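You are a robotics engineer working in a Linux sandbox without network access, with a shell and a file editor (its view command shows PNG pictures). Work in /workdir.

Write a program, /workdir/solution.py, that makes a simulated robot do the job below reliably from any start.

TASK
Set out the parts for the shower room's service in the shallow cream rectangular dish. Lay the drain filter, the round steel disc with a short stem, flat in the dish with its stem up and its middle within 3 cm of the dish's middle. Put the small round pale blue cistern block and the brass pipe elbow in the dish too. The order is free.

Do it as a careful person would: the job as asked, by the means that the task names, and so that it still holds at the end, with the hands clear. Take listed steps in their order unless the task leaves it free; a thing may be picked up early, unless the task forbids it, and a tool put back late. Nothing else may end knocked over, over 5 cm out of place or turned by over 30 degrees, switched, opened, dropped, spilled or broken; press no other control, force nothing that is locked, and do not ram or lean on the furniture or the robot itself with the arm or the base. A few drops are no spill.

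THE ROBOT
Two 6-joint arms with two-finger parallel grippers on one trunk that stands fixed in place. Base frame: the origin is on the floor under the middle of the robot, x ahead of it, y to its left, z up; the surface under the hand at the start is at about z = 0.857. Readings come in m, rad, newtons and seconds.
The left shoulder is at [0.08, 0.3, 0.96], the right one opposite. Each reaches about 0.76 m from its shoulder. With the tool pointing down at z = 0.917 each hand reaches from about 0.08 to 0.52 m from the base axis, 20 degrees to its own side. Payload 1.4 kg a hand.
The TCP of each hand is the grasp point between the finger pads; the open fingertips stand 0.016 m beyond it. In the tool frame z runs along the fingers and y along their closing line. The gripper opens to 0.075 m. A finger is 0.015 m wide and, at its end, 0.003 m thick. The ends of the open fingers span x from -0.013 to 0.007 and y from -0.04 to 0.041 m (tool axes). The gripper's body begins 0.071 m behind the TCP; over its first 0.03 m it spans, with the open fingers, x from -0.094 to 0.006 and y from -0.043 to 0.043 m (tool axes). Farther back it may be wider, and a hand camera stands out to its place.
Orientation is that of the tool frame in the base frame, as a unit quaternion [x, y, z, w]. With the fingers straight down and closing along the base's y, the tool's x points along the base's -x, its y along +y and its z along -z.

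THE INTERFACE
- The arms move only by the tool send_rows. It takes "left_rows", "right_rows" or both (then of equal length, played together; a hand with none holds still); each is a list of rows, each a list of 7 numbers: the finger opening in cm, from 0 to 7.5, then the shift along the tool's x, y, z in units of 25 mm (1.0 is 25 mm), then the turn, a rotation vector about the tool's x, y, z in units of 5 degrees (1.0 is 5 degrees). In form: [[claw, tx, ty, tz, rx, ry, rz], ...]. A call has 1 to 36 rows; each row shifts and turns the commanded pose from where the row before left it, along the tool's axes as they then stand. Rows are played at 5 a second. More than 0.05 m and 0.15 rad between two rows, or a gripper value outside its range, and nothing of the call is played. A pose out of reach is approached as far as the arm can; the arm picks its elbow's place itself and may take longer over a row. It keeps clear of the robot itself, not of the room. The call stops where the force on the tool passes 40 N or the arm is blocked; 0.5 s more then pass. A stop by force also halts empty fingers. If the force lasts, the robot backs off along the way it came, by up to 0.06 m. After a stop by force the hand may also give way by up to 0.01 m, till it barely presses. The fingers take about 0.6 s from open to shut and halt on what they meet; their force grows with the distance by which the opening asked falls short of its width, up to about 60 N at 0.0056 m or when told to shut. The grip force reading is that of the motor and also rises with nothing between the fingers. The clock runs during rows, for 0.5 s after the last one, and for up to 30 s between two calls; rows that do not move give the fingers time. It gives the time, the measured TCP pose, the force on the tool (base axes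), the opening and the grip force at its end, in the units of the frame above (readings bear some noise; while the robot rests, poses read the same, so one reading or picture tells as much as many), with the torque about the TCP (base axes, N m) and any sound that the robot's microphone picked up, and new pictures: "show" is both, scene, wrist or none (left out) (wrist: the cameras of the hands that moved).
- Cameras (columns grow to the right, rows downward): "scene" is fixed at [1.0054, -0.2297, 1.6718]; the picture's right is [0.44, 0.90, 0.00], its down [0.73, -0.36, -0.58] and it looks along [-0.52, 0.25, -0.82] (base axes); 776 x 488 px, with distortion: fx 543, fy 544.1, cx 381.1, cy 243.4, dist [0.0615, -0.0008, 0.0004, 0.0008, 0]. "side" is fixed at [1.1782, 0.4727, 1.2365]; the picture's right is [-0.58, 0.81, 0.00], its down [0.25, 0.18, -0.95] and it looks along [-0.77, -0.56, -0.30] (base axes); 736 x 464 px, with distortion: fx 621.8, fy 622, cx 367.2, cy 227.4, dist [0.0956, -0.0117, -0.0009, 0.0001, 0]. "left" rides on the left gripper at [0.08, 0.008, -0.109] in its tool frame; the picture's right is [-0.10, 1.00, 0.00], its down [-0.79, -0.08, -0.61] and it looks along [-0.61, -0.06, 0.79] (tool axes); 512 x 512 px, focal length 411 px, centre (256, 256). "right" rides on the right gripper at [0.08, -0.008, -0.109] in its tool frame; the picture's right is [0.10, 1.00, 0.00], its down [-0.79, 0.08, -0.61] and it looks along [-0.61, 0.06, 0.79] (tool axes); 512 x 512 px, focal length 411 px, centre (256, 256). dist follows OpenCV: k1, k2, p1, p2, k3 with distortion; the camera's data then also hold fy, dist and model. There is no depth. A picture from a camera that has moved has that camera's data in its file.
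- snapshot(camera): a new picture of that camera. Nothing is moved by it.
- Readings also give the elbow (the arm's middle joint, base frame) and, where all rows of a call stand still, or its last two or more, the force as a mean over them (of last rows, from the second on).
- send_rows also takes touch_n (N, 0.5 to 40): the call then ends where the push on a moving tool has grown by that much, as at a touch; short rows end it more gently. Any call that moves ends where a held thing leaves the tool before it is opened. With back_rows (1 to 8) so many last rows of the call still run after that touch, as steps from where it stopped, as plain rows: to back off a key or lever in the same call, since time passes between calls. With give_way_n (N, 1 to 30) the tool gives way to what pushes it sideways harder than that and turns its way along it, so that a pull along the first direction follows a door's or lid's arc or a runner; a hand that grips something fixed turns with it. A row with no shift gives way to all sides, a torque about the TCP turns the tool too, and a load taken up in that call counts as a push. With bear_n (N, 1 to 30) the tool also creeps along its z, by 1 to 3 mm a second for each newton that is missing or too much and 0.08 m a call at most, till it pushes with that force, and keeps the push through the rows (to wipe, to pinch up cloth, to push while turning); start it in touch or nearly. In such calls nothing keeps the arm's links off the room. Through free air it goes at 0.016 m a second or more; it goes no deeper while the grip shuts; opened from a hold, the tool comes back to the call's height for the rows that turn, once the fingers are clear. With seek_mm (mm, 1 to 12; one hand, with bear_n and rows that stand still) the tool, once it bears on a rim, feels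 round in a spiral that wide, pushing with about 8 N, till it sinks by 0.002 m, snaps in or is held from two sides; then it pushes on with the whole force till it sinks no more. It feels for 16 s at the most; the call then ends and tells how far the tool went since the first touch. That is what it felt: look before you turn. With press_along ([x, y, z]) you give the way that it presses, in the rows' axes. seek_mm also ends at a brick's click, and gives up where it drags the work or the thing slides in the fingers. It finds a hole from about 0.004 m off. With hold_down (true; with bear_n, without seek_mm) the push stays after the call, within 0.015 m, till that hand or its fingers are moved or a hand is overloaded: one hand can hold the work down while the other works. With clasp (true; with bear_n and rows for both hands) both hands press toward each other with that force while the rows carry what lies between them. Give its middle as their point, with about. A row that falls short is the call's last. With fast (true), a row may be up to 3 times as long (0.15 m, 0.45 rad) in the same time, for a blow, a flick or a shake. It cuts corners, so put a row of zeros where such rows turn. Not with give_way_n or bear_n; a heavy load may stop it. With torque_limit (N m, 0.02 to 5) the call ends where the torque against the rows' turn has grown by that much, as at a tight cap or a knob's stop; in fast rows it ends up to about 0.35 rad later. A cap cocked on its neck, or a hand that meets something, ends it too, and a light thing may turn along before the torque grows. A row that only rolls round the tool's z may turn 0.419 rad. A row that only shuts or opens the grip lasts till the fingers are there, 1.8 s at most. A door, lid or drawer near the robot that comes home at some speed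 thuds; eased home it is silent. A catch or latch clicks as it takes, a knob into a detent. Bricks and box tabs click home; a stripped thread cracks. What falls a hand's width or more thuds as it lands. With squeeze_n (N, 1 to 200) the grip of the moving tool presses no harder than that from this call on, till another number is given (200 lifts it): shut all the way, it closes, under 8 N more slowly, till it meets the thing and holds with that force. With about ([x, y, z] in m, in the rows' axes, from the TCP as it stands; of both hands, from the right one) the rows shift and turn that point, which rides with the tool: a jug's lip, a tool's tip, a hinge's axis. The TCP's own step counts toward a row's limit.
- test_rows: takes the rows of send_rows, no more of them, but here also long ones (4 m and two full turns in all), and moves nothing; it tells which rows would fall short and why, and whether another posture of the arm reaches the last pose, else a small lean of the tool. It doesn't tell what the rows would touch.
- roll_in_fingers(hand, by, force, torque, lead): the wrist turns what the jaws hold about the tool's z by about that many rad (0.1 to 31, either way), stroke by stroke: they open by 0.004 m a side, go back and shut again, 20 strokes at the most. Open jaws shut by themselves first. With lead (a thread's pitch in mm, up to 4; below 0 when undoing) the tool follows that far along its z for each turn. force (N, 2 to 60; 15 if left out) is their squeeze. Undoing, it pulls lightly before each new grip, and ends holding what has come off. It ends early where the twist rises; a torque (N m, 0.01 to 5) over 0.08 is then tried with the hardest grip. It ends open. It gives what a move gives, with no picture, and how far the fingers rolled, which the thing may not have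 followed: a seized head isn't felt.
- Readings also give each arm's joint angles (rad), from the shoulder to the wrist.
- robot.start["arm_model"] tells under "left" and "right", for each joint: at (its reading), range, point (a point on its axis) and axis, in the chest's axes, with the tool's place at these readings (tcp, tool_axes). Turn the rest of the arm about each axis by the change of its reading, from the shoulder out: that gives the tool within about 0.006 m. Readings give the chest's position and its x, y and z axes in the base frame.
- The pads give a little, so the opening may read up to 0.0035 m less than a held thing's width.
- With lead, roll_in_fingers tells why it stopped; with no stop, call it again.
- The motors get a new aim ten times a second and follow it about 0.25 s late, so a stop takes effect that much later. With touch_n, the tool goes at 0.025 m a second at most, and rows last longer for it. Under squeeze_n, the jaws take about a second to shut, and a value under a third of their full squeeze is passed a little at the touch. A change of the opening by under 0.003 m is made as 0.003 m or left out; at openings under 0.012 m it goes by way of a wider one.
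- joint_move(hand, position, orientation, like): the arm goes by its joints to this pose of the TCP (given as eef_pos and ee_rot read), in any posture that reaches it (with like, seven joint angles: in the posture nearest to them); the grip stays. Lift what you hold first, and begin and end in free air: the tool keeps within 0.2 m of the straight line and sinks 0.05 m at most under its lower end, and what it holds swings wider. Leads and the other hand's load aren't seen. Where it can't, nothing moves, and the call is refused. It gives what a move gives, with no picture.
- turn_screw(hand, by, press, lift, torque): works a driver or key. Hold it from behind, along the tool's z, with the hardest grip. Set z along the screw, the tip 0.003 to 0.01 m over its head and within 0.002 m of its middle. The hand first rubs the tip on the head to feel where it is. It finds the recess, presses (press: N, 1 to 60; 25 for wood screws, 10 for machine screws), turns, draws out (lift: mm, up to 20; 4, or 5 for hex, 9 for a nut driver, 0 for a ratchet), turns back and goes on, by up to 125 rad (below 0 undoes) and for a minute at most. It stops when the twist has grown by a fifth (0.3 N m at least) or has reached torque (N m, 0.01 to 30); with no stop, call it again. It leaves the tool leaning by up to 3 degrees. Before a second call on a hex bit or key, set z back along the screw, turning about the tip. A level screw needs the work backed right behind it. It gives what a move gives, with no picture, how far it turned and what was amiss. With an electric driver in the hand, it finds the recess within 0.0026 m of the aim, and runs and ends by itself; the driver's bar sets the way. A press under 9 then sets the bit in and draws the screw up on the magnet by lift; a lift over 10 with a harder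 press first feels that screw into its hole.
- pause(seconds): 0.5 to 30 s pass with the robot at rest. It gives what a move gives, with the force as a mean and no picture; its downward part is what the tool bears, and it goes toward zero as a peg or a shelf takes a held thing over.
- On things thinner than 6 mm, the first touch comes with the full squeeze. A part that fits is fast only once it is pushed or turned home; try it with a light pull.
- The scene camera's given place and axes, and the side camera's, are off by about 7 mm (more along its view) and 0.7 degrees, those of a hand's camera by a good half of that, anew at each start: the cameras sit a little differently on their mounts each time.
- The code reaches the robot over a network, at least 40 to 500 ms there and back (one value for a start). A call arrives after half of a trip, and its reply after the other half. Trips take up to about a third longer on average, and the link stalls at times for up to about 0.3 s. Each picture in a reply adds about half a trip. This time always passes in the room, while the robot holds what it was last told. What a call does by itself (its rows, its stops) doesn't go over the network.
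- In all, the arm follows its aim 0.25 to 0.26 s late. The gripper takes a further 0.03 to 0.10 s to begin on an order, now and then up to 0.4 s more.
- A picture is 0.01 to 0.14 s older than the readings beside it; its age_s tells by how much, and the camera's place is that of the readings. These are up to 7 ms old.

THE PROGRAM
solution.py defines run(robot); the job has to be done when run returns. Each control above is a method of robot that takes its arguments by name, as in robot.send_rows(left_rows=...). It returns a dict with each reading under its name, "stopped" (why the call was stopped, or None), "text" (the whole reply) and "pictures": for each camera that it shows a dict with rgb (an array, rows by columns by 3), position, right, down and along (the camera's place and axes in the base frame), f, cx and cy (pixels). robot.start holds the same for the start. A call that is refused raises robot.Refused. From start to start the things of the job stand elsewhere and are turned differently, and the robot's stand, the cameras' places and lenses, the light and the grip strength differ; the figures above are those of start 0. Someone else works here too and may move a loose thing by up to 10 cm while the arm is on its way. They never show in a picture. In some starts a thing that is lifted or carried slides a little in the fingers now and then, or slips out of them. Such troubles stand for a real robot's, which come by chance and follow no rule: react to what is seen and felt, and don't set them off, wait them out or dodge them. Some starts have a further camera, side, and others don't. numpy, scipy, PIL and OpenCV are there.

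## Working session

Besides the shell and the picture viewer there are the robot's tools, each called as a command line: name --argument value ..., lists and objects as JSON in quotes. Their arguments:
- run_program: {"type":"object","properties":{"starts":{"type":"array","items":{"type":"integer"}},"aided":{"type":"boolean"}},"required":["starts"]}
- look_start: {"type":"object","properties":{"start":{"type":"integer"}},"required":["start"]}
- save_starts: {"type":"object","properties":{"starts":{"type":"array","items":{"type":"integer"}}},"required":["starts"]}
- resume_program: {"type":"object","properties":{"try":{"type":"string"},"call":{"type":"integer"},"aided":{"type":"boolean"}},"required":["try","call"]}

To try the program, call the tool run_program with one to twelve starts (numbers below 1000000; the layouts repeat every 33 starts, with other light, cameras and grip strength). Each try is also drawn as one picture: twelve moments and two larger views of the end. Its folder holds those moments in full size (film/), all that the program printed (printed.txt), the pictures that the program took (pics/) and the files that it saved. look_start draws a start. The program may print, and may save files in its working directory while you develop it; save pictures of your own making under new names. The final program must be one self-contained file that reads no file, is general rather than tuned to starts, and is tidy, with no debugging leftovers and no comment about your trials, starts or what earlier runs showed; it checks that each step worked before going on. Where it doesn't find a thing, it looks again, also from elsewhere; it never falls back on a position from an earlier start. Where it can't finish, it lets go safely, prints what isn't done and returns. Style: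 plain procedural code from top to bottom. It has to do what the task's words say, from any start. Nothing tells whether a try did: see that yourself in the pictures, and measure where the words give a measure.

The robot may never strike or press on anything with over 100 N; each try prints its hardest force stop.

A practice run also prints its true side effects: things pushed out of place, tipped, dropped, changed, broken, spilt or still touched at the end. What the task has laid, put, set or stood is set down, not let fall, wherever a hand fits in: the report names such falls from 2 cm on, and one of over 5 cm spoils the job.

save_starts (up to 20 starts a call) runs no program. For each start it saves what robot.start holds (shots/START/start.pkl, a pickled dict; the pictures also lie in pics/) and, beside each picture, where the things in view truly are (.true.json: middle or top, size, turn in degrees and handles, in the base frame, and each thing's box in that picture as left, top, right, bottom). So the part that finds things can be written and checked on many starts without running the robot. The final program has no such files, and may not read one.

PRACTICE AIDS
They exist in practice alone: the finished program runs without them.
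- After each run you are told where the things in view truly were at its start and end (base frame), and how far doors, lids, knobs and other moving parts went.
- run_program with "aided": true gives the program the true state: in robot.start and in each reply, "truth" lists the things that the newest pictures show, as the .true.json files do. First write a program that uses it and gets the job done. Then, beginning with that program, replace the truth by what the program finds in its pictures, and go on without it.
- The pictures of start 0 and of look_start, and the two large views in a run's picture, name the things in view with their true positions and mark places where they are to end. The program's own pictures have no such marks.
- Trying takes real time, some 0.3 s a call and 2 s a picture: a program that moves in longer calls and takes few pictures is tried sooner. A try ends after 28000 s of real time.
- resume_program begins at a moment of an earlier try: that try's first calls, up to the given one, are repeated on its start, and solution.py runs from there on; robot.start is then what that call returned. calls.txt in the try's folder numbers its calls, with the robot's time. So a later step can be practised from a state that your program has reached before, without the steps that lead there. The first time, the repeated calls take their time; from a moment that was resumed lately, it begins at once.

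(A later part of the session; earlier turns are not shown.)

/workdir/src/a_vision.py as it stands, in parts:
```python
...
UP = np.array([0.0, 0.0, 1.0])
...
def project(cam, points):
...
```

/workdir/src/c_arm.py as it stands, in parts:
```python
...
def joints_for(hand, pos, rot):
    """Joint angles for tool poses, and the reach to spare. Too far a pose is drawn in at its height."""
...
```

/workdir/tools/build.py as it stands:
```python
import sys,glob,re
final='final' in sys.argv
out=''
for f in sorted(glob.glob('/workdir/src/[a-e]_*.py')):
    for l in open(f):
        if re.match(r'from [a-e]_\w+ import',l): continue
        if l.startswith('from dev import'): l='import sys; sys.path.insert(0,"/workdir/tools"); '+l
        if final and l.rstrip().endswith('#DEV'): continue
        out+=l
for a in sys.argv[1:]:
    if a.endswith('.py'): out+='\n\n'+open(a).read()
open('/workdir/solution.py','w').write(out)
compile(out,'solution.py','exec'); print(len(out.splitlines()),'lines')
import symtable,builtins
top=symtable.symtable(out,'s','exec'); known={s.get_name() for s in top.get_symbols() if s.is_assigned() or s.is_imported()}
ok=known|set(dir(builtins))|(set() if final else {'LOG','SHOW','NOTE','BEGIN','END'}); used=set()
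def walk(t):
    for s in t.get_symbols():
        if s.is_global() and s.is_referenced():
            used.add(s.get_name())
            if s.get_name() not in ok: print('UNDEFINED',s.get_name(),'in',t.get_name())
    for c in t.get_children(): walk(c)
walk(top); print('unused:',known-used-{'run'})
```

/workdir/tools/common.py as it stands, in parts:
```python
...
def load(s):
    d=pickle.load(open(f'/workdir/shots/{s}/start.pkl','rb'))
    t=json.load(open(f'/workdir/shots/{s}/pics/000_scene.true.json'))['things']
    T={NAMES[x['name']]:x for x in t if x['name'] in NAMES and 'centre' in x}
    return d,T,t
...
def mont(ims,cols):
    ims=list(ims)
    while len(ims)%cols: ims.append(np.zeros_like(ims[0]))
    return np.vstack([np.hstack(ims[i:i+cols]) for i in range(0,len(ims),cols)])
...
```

```bash
cd /workdir && F='-e fetch -e drag -e follow -e closed -e STOP -e TRUTH'; for s in 9 18 8; do grep $F runs/011_start$s/log.txt | cut -c1-140; echo; done; tail -18 runs/011_start18/log.txt
```

```text
9 fetch filter left
34  follow filter [-0.7 -0.1  1.2]
47  closed 0.0109 28.4
72 fetch elbow right
99  follow elbow [-3.1  9.2  0.2]
111  closed 0.0396 28.8
140 fetch filter left
162  follow filter [-0.8  0.9  2.6]
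172  closed 0.0109 28.8
196 fetch block left
217  drag left block cost 1.5 [ 16.  66. -60.] beyond 0.008 pull [-0.056  0.022  0.   ] spare 0.011 body 0.021 dist 0.756
225  follow block [-3.9 -4.5  4.9]
235  follow block [ 3.6  3.9 -1.2]
240    dragged [ 3.  -7.7 -1.2]
251 fetch block left
275  follow block [-1.4 -2.3  1.3]
296  closed 0.0323 28.3
329 TRUTH OK filter 5,-4 h4 tilt0 | elbow -71,18 h3 tilt0 | block 59,20 h4 tilt0

7 fetch filter left
22  follow filter [-0.4 -0.2 -1. ]
30  closed 0.0107 26.1
54 fetch elbow right
71  follow elbow [-0.8  2.2 -1.4]
79  closed 0.0433 26.4
102 fetch block right
114  drag right block cost 7.4 [-8. 74. 90.] beyond 0.004 pull [-0.056 -0.02  -0.   ] spare 0.003 body 0.005 dist 0.812
123  follow block [-5.9  2.5  3.6]
128  follow block [-0.3  0.4 -0.5]
132    dragged [ 2.  -2.5 -1.9]
140 fetch block right
153  drag right block cost 0.4 [  8.  66. -45.] beyond 0.008 pull [-0.052 -0.03  -0.   ] spare 0.018 body 0.018 dist 0.756
160  follow block [ 0.9 -4.7  3. ]
165  follow block [-0.6  0.4 -0.6]
170    dragged [ 6.5  3.1 -0.5]
177 fetch block right
193  follow block [-0.6 -3.6  1.2]
205  closed 0.0332 26.6
208 STOP stopped in row 5 (right hand): the held thing left the tool; the commanded pose is now the measured one clock: 207.8 left_eef_pos: 
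219 fetch block right
234  follow block [-0.6 -3.6  0.7]
243  closed 0.0334 26.7
245 STOP stopped in row 6 (right hand): the held thing left the tool; the commanded pose is now the measured one clock: 245.1 left_eef_pos: 
258 TRUTH FAIL filter -0,1 h4 tilt0 | elbow -70,-19 h3 tilt0 | block 102,-121 h0 tilt0

6 fetch filter left
21  follow filter [-0.6 -0.2  4.3]
28  closed 0.0107 29.9
48 fetch elbow right
64  follow elbow [ 6.1  1.8 -3.4]
72  closed 0.0434 27.8
94 fetch block right
105  drag right block cost 0.3 [  0.  66. -45.] beyond 0.008 pull [-0.059 -0.01  -0.   ] spare 0.025 body 0.018 dist 0.723
111  follow block [-1.1  1.6  1.2]
118  follow block [-0.3 -0.6 -0.3]
121    dragged [ 7.6  1.6 -0.3]
128 fetch block right
142  follow block [-2.6 -0.4  1.8]
150  closed 0.033 27.4
176 TRUTH OK filter 0,2 h4 tilt0 | elbow -70,-10 h3 tilt0 | block -91,37 h4 tilt0

236    move right [ 0.716 -0.076  0.92 ] [-0.4  1.5  0.8] [-0.6  0.1 -1.9]
238    move right [ 0.716 -0.076  0.902] [-0.4 -1.1 -2.1] [-0.3 -0.9 -2.5]
239    move right [ 0.716 -0.076  0.892] [0.1 1.  3. ] [ 0.  -0.1 -1. ]
240    move right [ 0.716 -0.076  0.892] [-0.4 -0.4 -0.8] [-0.1 -0.8 -3.1]
243  closed 0.0334 26.7
245 STOP stopped in row 6 (right hand): the held thing left the tool; the commanded pose is now the measured one clock: 245.1 left_eef_pos: [0.3041, 0.2957, 1.0319] left_ee_rot: [-0.001, 0.99, 0.008, 0.138] left_contact_force: [0.1, -0.7, -0.6] left_ft_torque: [0.01, 0.02, -0.01] left_opening: 0.075 left_grip_fo
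251   see 53 dish [0.625 0.067 0.868] 0.65
251  dish right shift [28.  -0.2 -1.2] twist [-0.5  0.9  0.2]
251   see 54 elbow [0.555 0.057 0.878] 0.71
251   see 55 block [0.638 0.102 0.846] 0.51
251   see 56 block [0.641 0.104 0.845] 0.45
251   see 57 block [0.622 0.091 0.859] 0.44
251   see 58 block [0.542 0.163 0.853] 0.34
251   see 59 filter [0.631 0.073 0.864] 0.54
251  lies filter [-3.9 -4.1  0.4] above -4.4 tilt 0.5
251  lies elbow [69.2 20.7 14.6] above -0.2 tilt 0.2
258 TRUTH FAIL filter -0,1 h4 tilt0 | elbow -70,-19 h3 tilt0 | block 102,-121 h0 tilt0
258 END {'filter', 'elbow'}
```

```bash
cd /workdir && grep -e "see" -e lies -e "dish " runs/011_start9/log.txt | sed -n '7,34p'; sed -n '126,146p' runs/011_start18/calls.txt | cut -c1-150; python3 - <<'E'
import pickle,numpy as np
for run in ('011_start18','008_start7','007_start4'):
  try: mv=pickle.load(open(f'runs/{run}/moves.pkl','rb'))
  except Exception as e: print(e); continue
  for i,m in enumerate(mv):
    if m[1]['stopped']:
        h='right' if 'right hand' in m[1]['stopped'] else 'left'
        print(run,[(mv[j][1]['clock'],mv[j][1][h+'_eef_pos'],mv[j][1][h+'_opening']) for j in (i-2,i-1,i)], m[1]['text'][-200:].split('\n')[-1][-80:])
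E
```

```text
34   see 5 filter [0.644 0.552 0.869] 0.85
67   see 6 dish [0.627 0.215 0.866] 0.69
67  dish left shift [ 15.9   4.2 -10.6] twist [ 0.2  2.8 -0.1]
67   see 7 filter [0.629 0.214 0.87 ] 0.71
67  lies filter [-0.4 -2.2  5.4] above 0.3 tilt 1.0
72   see 8 elbow [ 0.689 -0.08   0.875] 0.62
72   see 9 block [0.764 0.026 0.877] 0.78
90   see 10 dish [0.606 0.218 0.888] 0.51
90  dish right shift [ 20.6   3.4 -14.6] twist [ 2.5  2.8 -2.5]
90   see 11 filter [0.635 0.217 0.867] 0.66
90  lies filter [ 0.8 -9.   2.2] above -2.4 tilt 0.2
94   see 12 elbow [ 0.689 -0.08   0.875] 0.6
99   see 13 elbow [ 0.686 -0.071  0.875] 0.66
132   see 14 dish [0.627 0.213 0.865] 0.45
132  dish right shift [ 20.7   3.9 -14.8] twist [ 2.6  2.8 -2.6]
132   see 15 elbow [0.63  0.135 0.882] 0.63
132   see 16 filter [0.631 0.249 0.867] 0.65
132  lies filter [ 32.  -14.9   1.9] above -2.7 tilt 0.1
132  lies elbow [-75.9  21.8  17.3] above 2.5 tilt 0.1
140   see 17 block [0.764 0.026 0.877] 0.78
154   see 18 dish [0.626 0.214 0.862] 0.69
154  dish left shift [16.7  4.1 -8.7] twist [ 0.2  2.6 -0.1]
154   see 19 elbow [0.64  0.139 0.877] 0.76
154   see 20 filter [0.626 0.244 0.869] 0.65
154  lies filter [28.6 -9.   3.8] above -1.2 tilt 0.8
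154  lies elbow [-74.8  12.7  11.9] above -2.9 tilt 0.1
160   see 21 filter [0.624 0.246 0.872] 0.7
162   see 22 filter [0.624 0.247 0.875] 0.72
126 258.4 s snapshot
011_start18 [(202.2, [0.6929, -0.0744, 0.8861], 0.067), (204.9, [0.6939, -0.0737, 0.8881], 0.0332), (207.8, [0.6941, -0.0723, 0.9234], 0.0)]  hand): the held thing left the tool; the commanded pose is now the measured one
011_start18 [(240.0, [0.69, -0.0758, 0.8876], 0.0697), (242.9, [0.6898, -0.0758, 0.8859], 0.0334), (245.1, [0.6886, -0.0735, 0.914], 0.0134)]  hand): the held thing left the tool; the commanded pose is now the measured one
008_start7 [(163.6, [0.6502, 0.0168, 0.91], 0.0459), (166.4, [0.6504, 0.0167, 0.9101], 0.0108), (168.8, [0.6504, 0.0167, 0.9497], 0.0)]  hand): the held thing left the tool; the commanded pose is now the measured one
008_start7 [(212.5, [0.7531, -0.2045, 0.8949], 0.0697), (215.5, [0.7522, -0.2041, 0.903], 0.0329), (218.4, [0.7389, -0.2046, 0.9427], 0.0)]  hand): the held thing left the tool; the commanded pose is now the measured one
007_start4 [(209.5, [0.4592, -0.6306, 0.8924], 0.0332), (212.0, [0.4576, -0.6292, 0.9285], 0.0332), (216.2, [0.4898, -0.4074, 0.9301], 0.0)]  hand): the held thing left the tool; the commanded pose is now the measured one
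```

```bash
cd /workdir && ls runs/011_start9/pics | grep -v png | tr '\n' ' ' | cut -c1-600; echo; sed -n '100,124p' runs/011_start18/calls.txt | tr '\n' ';'; export OMP_NUM_THREADS=1; cat > /tmp/v.py <<'E'
import sys,glob; sys.path[:0]=['src','tools']
import e_job as V, common as C, cv2, numpy as np
ims=[]
for p in sorted(glob.glob('runs/011_start9/pics/*scene.png'))[2:6]:
    c=C.pic(V,p[:-4]); u=V.project(c,np.array([.62,.17,.89])).astype(int)
    ims.append(cv2.resize(c['rgb'][u[1]-80:u[1]+70,u[0]-80:u[0]+90,::-1],(374,330),interpolation=cv2.INTER_CUBIC)); print(p)
cv2.imwrite('view/a.png',C.mont(ims,4))
E
python3 /tmp/v.py
```

```text
000_left.json 000_right.json 000_scene.json 000_side.json 006_scene.json 009_left.json 011_left.json 014_left.json 028_scene.json 037_left.json 040_scene.json 043_right.json 045_right.json 048_right.json 062_scene.json 070_right.json 073_scene.json 076_left.json 078_left.json 081_left.json 091_scene.json 098_left.json 100_scene.json 103_left.json 105_left.json 108_left.json 115_scene.json 116_left.json 118_scene.json 119_left.json 123_scene.json 126_left.json 128_left.json 130_left.json 151_scene.json 158_left.json 161_scene.json 

100 200.9 s send_rows;101 202.2 s send_rows;102 204.9 s send_rows;103 207.8 s send_rows;104 209.1 s send_rows;105 211.8 s send_rows;106 212.0 s snapshot;107 219.2 s send_rows;108 219.4 s snapshot;109 226.1 s send_rows;110 226.3 s snapshot;111 231.3 s send_rows;112 231.6 s snapshot;113 234.1 s send_rows;114 234.3 s snapshot;115 236.2 s send_rows;116 237.8 s send_rows;117 238.9 s send_rows;118 240.0 s send_rows;119 242.9 s send_rows;120 245.1 s send_rows;121 246.7 s send_rows;122 248.0 s send_rows;123 250.7 s send_rows;124 250.9 s snapshot;runs/011_start9/pics/028_scene.png
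runs/011_start9/pics/040_scene.png
runs/011_start9/pics/062_scene.png
runs/011_start9/pics/073_scene.png
```

View /workdir/view/a.png

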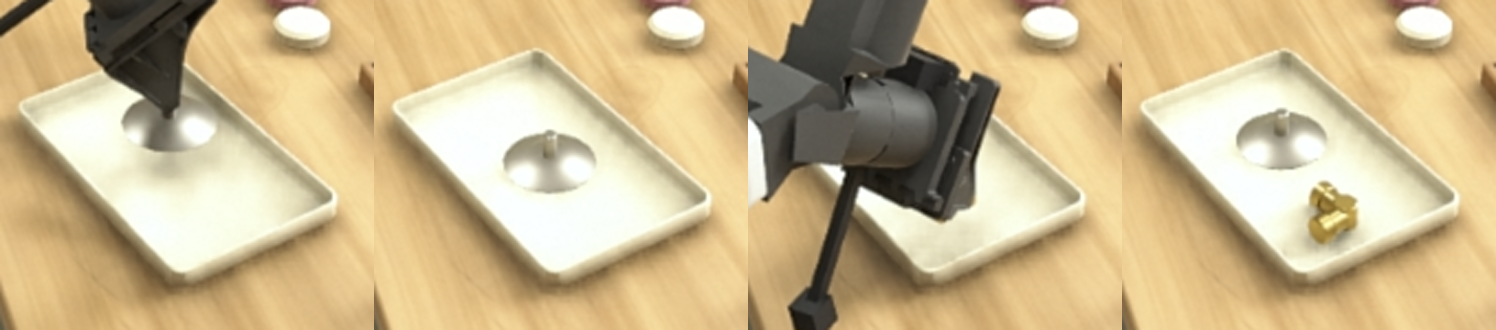

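```bash
cd /workdir && awk '$1>=94 && $1<=130' runs/011_start9/log.txt | cut -c1-140; sed -n '48,58p' runs/011_start9/calls.txt | tr '\n' ';'; python3 - <<'E'
import pickle,numpy as np
from scipy.spatial.transform import Rotation as R
mv=pickle.load(open('runs/011_start9/moves.pkl','rb'))
for a,r in mv:
    if 108<r['clock']<133: print(r['clock'],r['right_eef_pos'],a['right'][0][0].round(3),R.from_quat(r['right_ee_rot']).as_matrix()[:,2].round(2),r['right_opening'],r['right_contact_force'])
E
```

```text
94   see 12 elbow [ 0.689 -0.08   0.875] 0.6
94  grasp right elbow cost 0.3 az -27.0 tilt 50.0 hi 0 sh 0.0 open 0.074 grip 0 spare 0.023
99    move right [ 0.672 -0.076  0.925] [ 0.1 -0.3  2.6] [0. 0. 0.]
99   see 13 elbow [ 0.686 -0.071  0.875] 0.66
99  follow elbow [-3.1  9.2  0.2]
102    move right [ 0.689 -0.07   0.913] [ 1.7 -1.   1.9] [-0.1  0.2 -1.8]
103    move right [ 0.689 -0.07   0.895] [ -2.2   0.8 -10.1] [-1.3  0.9 -3.2]
105    move right [ 0.689 -0.07   0.895] [ 0.1 -1.9  3.4] [0.3 0.3 3.9]
106    move right [ 0.689 -0.07   0.885] [-0.7  1.5  3. ] [0.2 1.6 1.5]
108    move right [ 0.689 -0.07   0.885] [ 0.9 -1.1  1.6] [ 0.6  0.5 -0.6]
111  closed 0.0396 28.8
113    move right [ 0.69  -0.071  0.925] [-1.2  2.5 -3.9] [-0.   1.2 -1.7]
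113  release right elbow cost 5.0 spot [-0.072  0.027  0.004] swing 0.0 nod 6.0 spare 0.009
118    move right [0.625 0.139 0.931] [ -1.1  -4.  -10.5] [ 0.8 -0.5  1. ]
120    move right [0.625 0.139 0.931] [-2.3 -1.8 11.6] [1.6 2.3 8. ]
121    move right [0.625 0.139 0.931] [-1.3 -2.3 -4. ] [ 3.2  3.5 -0.1]
121  dishcheck [  3. -11.   0.] 0.35 0.36
125    down [5.1 5.4 5.5] [6.1, 4.5, 1.3]
48 124.1 s send_rows;49 125.4 s send_rows;50 127.1 s send_rows;51 128.8 s send_rows;52 130.2 s send_rows;53 132.3 s send_rows;54 132.7 s snapshot;55 139.9 s send_rows;56 140.3 s snapshot;57 154.1 s send_rows;58 154.5 s snapshot;110.9 [0.6693, -0.0742, 0.8993] [ 0.67  -0.075  0.904] [ 0.8  -0.07 -0.6 ] 0.0396 [3.0, 1.4, 0.1]
113.0 [0.6681, -0.0717, 0.9354] [ 0.669 -0.073  0.933] [ 0.79 -0.06 -0.61] 0.0393 [-13.6, -6.6, -2.6]
118.1 [0.6038, 0.1318, 0.9349] [0.603 0.136 0.942] [ 0.64  0.55 -0.53] 0.0393 [8.3, 4.3, -0.7]
119.5 [0.6026, 0.134, 0.957] [0.602 0.137 0.965] [ 0.66  0.56 -0.51] 0.0393 [4.7, 3.8, -1.8]
120.8 [0.6036, 0.1335, 0.9414] [0.605 0.135 0.939] [ 0.65  0.55 -0.52] 0.0393 [-4.6, -3.3, 0.9]
124.1 [0.6091, 0.1403, 0.9113] [0.608 0.143 0.917] [ 0.65  0.56 -0.51] 0.0393 [6.8, 5.5, 0.4]
125.4 [0.61, 0.1412, 0.9109] [0.608 0.143 0.913] [ 0.65  0.56 -0.51] 0.0393 [6.1, 4.5, 1.3]
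127.1 [0.6095, 0.1411, 0.9111] [0.608 0.143 0.913] [ 0.65  0.56 -0.51] 0.0535 [0.3, 0.4, 0.3]
128.8 [0.5974, 0.1297, 0.9562] [0.596 0.132 0.982] [ 0.64  0.55 -0.54] 0.0535 [1.2, -0.5, -2.4]
130.2 [0.5899, 0.1247, 0.9655] [0.59  0.126 0.979] [ 0.63  0.54 -0.56] 0.0535 [7.7, 5.5, -0.6]
132.3 [0.4593, 0.0877, 0.9851] [0.458 0.089 0.994] [ 0.51  0.52 -0.68] 0.0749 [-2.1, -3.4, -2.9]
```

```bash
cd /workdir && cat > tools/moves.py <<'E'
import re,glob,sys,numpy as np
np.set_printoptions(precision=2,suppress=True)
A={True:[],False:[]}
for f in sorted(sum((glob.glob(f'runs/{a}*/log.txt') for a in sys.argv[1:]),[])):
    rows=[]
    for l in open(f):
        if '  move ' in l:
            v=[np.array(x.split(),float) for x in re.findall(r'\[(.*?)\]',l)]; rows.append(v)
    if not rows: continue
    E=np.array([r[1] for r in rows]); Rw=np.array([r[1]-r[2] for r in rows])
    print(f[5:-8],len(rows),'err sd',E.std(0),'max',abs(E).max(0),'raw mean',Rw.mean(0),'sd',Rw.std(0))
    for a,b in zip(rows,rows[1:]):
        if b[2].any(): A[bool((a[0]==b[0]).all())].append((a[1],b[1]-b[2]+a[2]))
for k,v in A.items():
    v=np.array(v); print('same' if k else 'next',len(v),'gain',(v[:,0]*v[:,1]).sum(0)/(v[:,0]**2).sum(0))
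E
python3 tools/moves.py 008 010 011
cat > /tmp/exp_slip.py <<'E'
def run(robot):
    r = robot.snapshot(camera="right"); robot.snapshot(camera="side")
    R = Rotation.from_quat(robot.start["right_ee_rot"]).as_matrix()
    for k in range(8):
        r = robot.send_rows(right_rows=[[0.0, *map(float, UP @ R * 0.004 / 0.025), 0, 0, 0]] * 2, show="wrist", squeeze_n=30)
        T = [t for t in (r["truth"]["things"] if isinstance(r["truth"], dict) else r["truth"]) if t["name"] == "cistern block"]
        print(r["clock"], r["right_eef_pos"], r["right_opening"], r["right_grip_force"], r["stopped"], T and (T[0]["centre"], T[0].get("tilt")))
E
python3 tools/build.py /tmp/exp_slip.py
```

```text
008_start11 20 err sd [0.83 0.96 2.73] max [2.6 1.7 7.6] raw mean [-0.64 -0.46 -3.13] sd [0.99 0.76 2.56]
008_start2 34 err sd [2.87 0.9  6.45] max [ 7.1  1.9 14.5] raw mean [-2.09 -0.76 -1.71] sd [3.7  0.88 5.07]
008_start7 52 err sd [2.02 0.9  4.88] max [ 6.   3.5 14.6] raw mean [-1.18  0.22 -0.93] sd [2.92 1.82 4.51]
010_start18 6 err sd [0.33 0.5  0.9 ] max [0.7 0.8 2.1] raw mean [-0.47 -0.12  1.03] sd [0.17 0.51 0.97]
010_start9 18 err sd [3.04 3.01 7.55] max [ 6.5  5.6 18.8] raw mean [-0.74  0.54 -1.41] sd [3.17 2.12 7.37]
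011_start18 30 err sd [1.04 0.62 3.25] max [2.6 1.5 8.5] raw mean [-0.28  0.38 -0.81] sd [1.04 0.71 3.1 ]
011_start5 29 err sd [1.44 1.05 4.08] max [2.5 2.3 8.8] raw mean [-0.18 -0.49 -0.9 ] sd [1.12 0.86 3.1 ]
011_start8 25 err sd [1.   0.82 4.59] max [ 2.   1.4 12.7] raw mean [-0.88  0.45 -1.38] sd [1.23 0.65 3.65]
011_start9 50 err sd [2.78 2.7  6.32] max [ 9.9  8.6 17.2] raw mean [-2.42 -0.38 -1.03] sd [3.68 2.7  5.33]
same 93 gain [1.   0.42 0.15]
next 135 gain [-0.21 -0.26  0.22]
1185 lines
unused: set()
```

resume_program --try "runs/011_start18" --call 102 --aided true

```text
start 18: the program ran to its end; ended at 216 s after 10 calls; force stops 0; side effects: none; picture: runs/012_start18/film.png
truly, at the start (base frame, m): drain hair trap middle [0.654, 0.281, 0.875], turned -145.0 degrees; cream welcome tray top [0.603, 0.062, 0.865], turned -9.0 degrees; cistern block middle [0.788, -0.029, 0.872], turned 21.0 degrees; cream welcome tray middle [0.603, 0.062, 0.87], turned -9.0 degrees; brass elbow middle [0.615, -0.131, 0.871], turned 168.0 degrees; spare soaps drawer middle [0.69, 0.115, 0.685], slid to 0.0 (shut 0.0, open 0.304); sewing things drawer middle [0.718, -0.466, 0.685], slid to 0.0 (shut 0.0, open 0.304); plain soap round middle [0.812, 0.352, 0.869], turned 93.0 degrees; plain soap round middle [0.818, 0.232, 0.869], turned 93.0 degrees; plain soap round middle [0.83, 0.292, 0.869], turned 93.0 degrees
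truly, at the end (base frame, m): drain hair trap middle [0.603, 0.063, 0.879], turned -166.0 degrees; cream welcome tray top [0.603, 0.062, 0.865], turned -9.0 degrees; cistern block middle [0.694, -0.069, 0.872], turned -17.0 degrees; cream welcome tray middle [0.603, 0.062, 0.87], turned -9.0 degrees; brass elbow middle [0.531, 0.054, 0.875], turned -176.0 degrees; rechargeable cell middle [0.849, -0.186, 0.871], turned -89.0 degrees; cell tester middle [0.903, -0.075, 0.873], turned -98.0 degrees; rechargeable cell middle [0.85, -0.217, 0.871], turned -89.0 degrees; cell test key middle [0.914, -0.092, 0.889], slid to -0.0 (shut 0.0, open 0.003); rechargeable cell middle [0.852, -0.254, 0.871], turned -91.0 degrees; cell tray middle [0.889, -0.215, 0.869], turned -87.0 degrees; card stand middle [0.863, 0.104, 0.871], turned 93.0 degrees; rechargeable cell middle [0.926, -0.178, 0.871], turned -83.0 degrees; rechargeable cell middle [0.928, -0.215, 0.871], turned -85.0 degrees; spare soaps drawer middle [0.69, 0.115, 0.685], slid to 0.0 (shut 0.0, open 0.304); plain soap round middle [0.818, 0.232, 0.869], turned 93.0 degrees
truly, parts that move: spare soaps drawer slides from 0 (shut) to 304 (open) mm: 0 at the start, 0 to 0 on the way, 0 at the end; sewing things drawer slides from 0 (shut) to 304 (open) mm: 0 at the start, 0 to 0 on the way, 0 at the end; door keys drawer slides from 0 (shut) to 304 (open) mm: 0 at the start, 0 to 0 on the way, 0 at the end; cell test key slides from 0 (shut) to 3 (open) mm: -0 at the start, -0 to -0 on the way, -0 at the end
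206.8 [0.6918, -0.0748, 0.8886] 0.0332 26.9 None ([0.694, -0.072, 0.873], 1)
208.0 [0.6926, -0.0746, 0.9014] 0.0338 0.8 None ([0.695, -0.072, 0.885], 1)
209.2 [0.6925, -0.0747, 0.9088] 0.033 27.1 None ([0.694, -0.072, 0.882], 1)
210.5 [0.692, -0.0751, 0.9153] 0.034 0.1 None ([0.694, -0.073, 0.877], 1)
211.5 [0.6925, -0.0741, 0.9171] 0.0011 0.1 stopped in row 1 (right hand): the held thing left the tool; the commanded pose is now the measured one ([0.694, -0.069, 0.872], 0)
212.7 [0.693, -0.0741, 0.9308] 0.0 41.8 None ([0.694, -0.069, 0.872], 0)
214.0 [0.694, -0.0735, 0.9406] 0.0 41.9 None ([0.694, -0.069, 0.872], 0)
215.4 [0.6943, -0.0743, 0.949] 0.0 41.3 None ([0.694, -0.069, 0.872], 0)
```

```bash
cd /workdir && cat > /tmp/exp_slip.py <<'E'
def run(robot):
    robot.send_rows(right_rows=[[0.0] * 7] * 3, squeeze_n=200)
    R = Rotation.from_quat(robot.start["right_ee_rot"]).as_matrix()
    for k in range(8):
        r = robot.send_rows(right_rows=[[0.0, *map(float, UP @ R * 0.003 / 0.025), 0, 0, 0]] * 2, show="wrist")
        T = [t for t in (r["truth"]["things"] if isinstance(r["truth"], dict) else r["truth"]) if t["name"] == "cistern block"]
        print(r["clock"], r["right_eef_pos"], r["right_opening"], r["right_grip_force"], r["stopped"], T and (T[0]["centre"], T[0].get("tilt")))
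E
python3 tools/build.py /tmp/exp_slip.py
```

```text
1185 lines
unused: set()
```

resume_program --try "runs/011_start18" --call 101 --aided true

```text
start 18: the program ran to its end; ended at 215 s after 9 calls; force stops 0; side effects: none; picture: runs/013_start18/film.png
truly, at the start (base frame, m): drain hair trap middle [0.654, 0.281, 0.875], turned -145.0 degrees; cream welcome tray top [0.603, 0.062, 0.865], turned -9.0 degrees; cistern block middle [0.788, -0.029, 0.872], turned 21.0 degrees; cream welcome tray middle [0.603, 0.062, 0.87], turned -9.0 degrees; brass elbow middle [0.615, -0.131, 0.871], turned 168.0 degrees; spare soaps drawer middle [0.69, 0.115, 0.685], slid to 0.0 (shut 0.0, open 0.304); sewing things drawer middle [0.718, -0.466, 0.685], slid to 0.0 (shut 0.0, open 0.304); plain soap round middle [0.812, 0.352, 0.869], turned 93.0 degrees; plain soap round middle [0.818, 0.232, 0.869], turned 93.0 degrees; plain soap round middle [0.83, 0.292, 0.869], turned 93.0 degrees
truly, at the end (base frame, m): drain hair trap middle [0.603, 0.063, 0.879], turned -166.0 degrees; cream welcome tray top [0.603, 0.062, 0.865], turned -9.0 degrees; cistern block middle [0.694, -0.078, 0.872], turned -23.0 degrees; cream welcome tray middle [0.603, 0.062, 0.87], turned -9.0 degrees; brass elbow middle [0.531, 0.054, 0.875], turned -176.0 degrees; rechargeable cell middle [0.849, -0.186, 0.871], turned -89.0 degrees; cell tester middle [0.903, -0.075, 0.873], turned -98.0 degrees; rechargeable cell middle [0.85, -0.217, 0.871], turned -89.0 degrees; cell test key middle [0.914, -0.092, 0.889], slid to -0.0 (shut 0.0, open 0.003); rechargeable cell middle [0.852, -0.254, 0.871], turned -91.0 degrees; cell tray middle [0.889, -0.215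, 0.869], turned -87.0 degrees; card stand middle [0.863, 0.104, 0.871], turned 93.0 degrees; rechargeable cell middle [0.926, -0.178, 0.871], turned -83.0 degrees; rechargeable cell middle [0.928, -0.215, 0.871], turned -85.0 degrees; spare soaps drawer middle [0.69, 0.115, 0.685], slid to 0.0 (shut 0.0, open 0.304); plain soap round middle [0.818, 0.232, 0.869], turned 93.0 degrees
truly, parts that move: spare soaps drawer slides from 0 (shut) to 304 (open) mm: 0 at the start, 0 to 0 on the way, 0 at the end; sewing things drawer slides from 0 (shut) to 304 (open) mm: 0 at the start, 0 to 0 on the way, 0 at the end; door keys drawer slides from 0 (shut) to 304 (open) mm: 0 at the start, 0 to 0 on the way, 0 at the end; cell test key slides from 0 (shut) to 3 (open) mm: -0 at the start, -0 to -0 on the way, -0 at the end
205.1 [0.6925, -0.0748, 0.8884] 0.0332 54.3 None ([0.696, -0.071, 0.873], 0)
206.3 [0.6915, -0.075, 0.8942] 0.0332 54.5 None ([0.695, -0.072, 0.879], 0)
207.6 [0.692, -0.0749, 0.8998] 0.033 53.3 None ([0.694, -0.072, 0.873], 1)
208.9 [0.6925, -0.0751, 0.9095] 0.033 53.5 None ([0.695, -0.072, 0.883], 1)
210.8 [0.6937, -0.0741, 0.921] 0.0 40.4 stopped in row 2 (right hand): the held thing left the tool; the commanded pose is now the measured one ([0.694, -0.078, 0.872], 0)
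212.0 [0.6933, -0.0743, 0.9271] 0.0 40.4 None ([0.694, -0.078, 0.872], 0)
213.2 [0.694, -0.0742, 0.9376] 0.0 39.7 None ([0.694, -0.078, 0.872], 0)
214.5 [0.6938, -0.0744, 0.9445] 0.0 39.8 None ([0.694, -0.078, 0.872], 0)
```

```bash
cd /workdir && export OMP_NUM_THREADS=1; cat > /tmp/v.py <<'E'
import sys,pickle; sys.path[:0]=['src','tools']
import e_job as V, common as C, cv2, numpy as np
from scipy.spatial.transform import Rotation as R
ims=[]
for run,h in (('011_start9','left'),('008_start2','right'),('008_start7','right'),('011_start18','right')):
    mv=pickle.load(open(f'runs/{run}/moves.pkl','rb')); rows=[]; pq=pc=None
    for a,r in mv:
        q=V.joints_for(h,np.array(r[h+'_eef_pos']),R.from_quat(r[h+'_ee_rot']).as_matrix())[0]; c=V.joints_for(h,*a[h][0])[0]
        if pq is not None and abs(c-pc).max()>1e-4 and not r['stopped']: rows.append((c-pq,q-c,q[2]))
        pq,pc=q,c
    for j in (1,2,3):
        im=np.full((220,500,3),255,np.uint8); cv2.line(im,(0,110),(500,110),(0,0,0)); cv2.line(im,(250,0),(250,220),(0,0,0))
        for k in (-2,-1,1,2): cv2.line(im,(0,110+40*k),(500,110+40*k),(210,210,210))
        for k in (-.1,-.02,.02,.1): x=int(250+50*np.arcsinh(k/.02)); cv2.line(im,(x,0),(x,220),(210,210,210))
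        for d,e,b in rows: cv2.circle(im,(int(250+50*np.arcsinh(d[j]/.02)),int(110-4000*e[j])),3,(0,0,255) if b<.6 else (255,0,0),-1)
        cv2.putText(im,f'{run} J{j+1}',(2,12),0,.45,(0,0,0)); ims.append(im)
cv2.imwrite('view/a.png',C.mont(ims,3))
E
python3 /tmp/v.py
```

```text
(no output)
```

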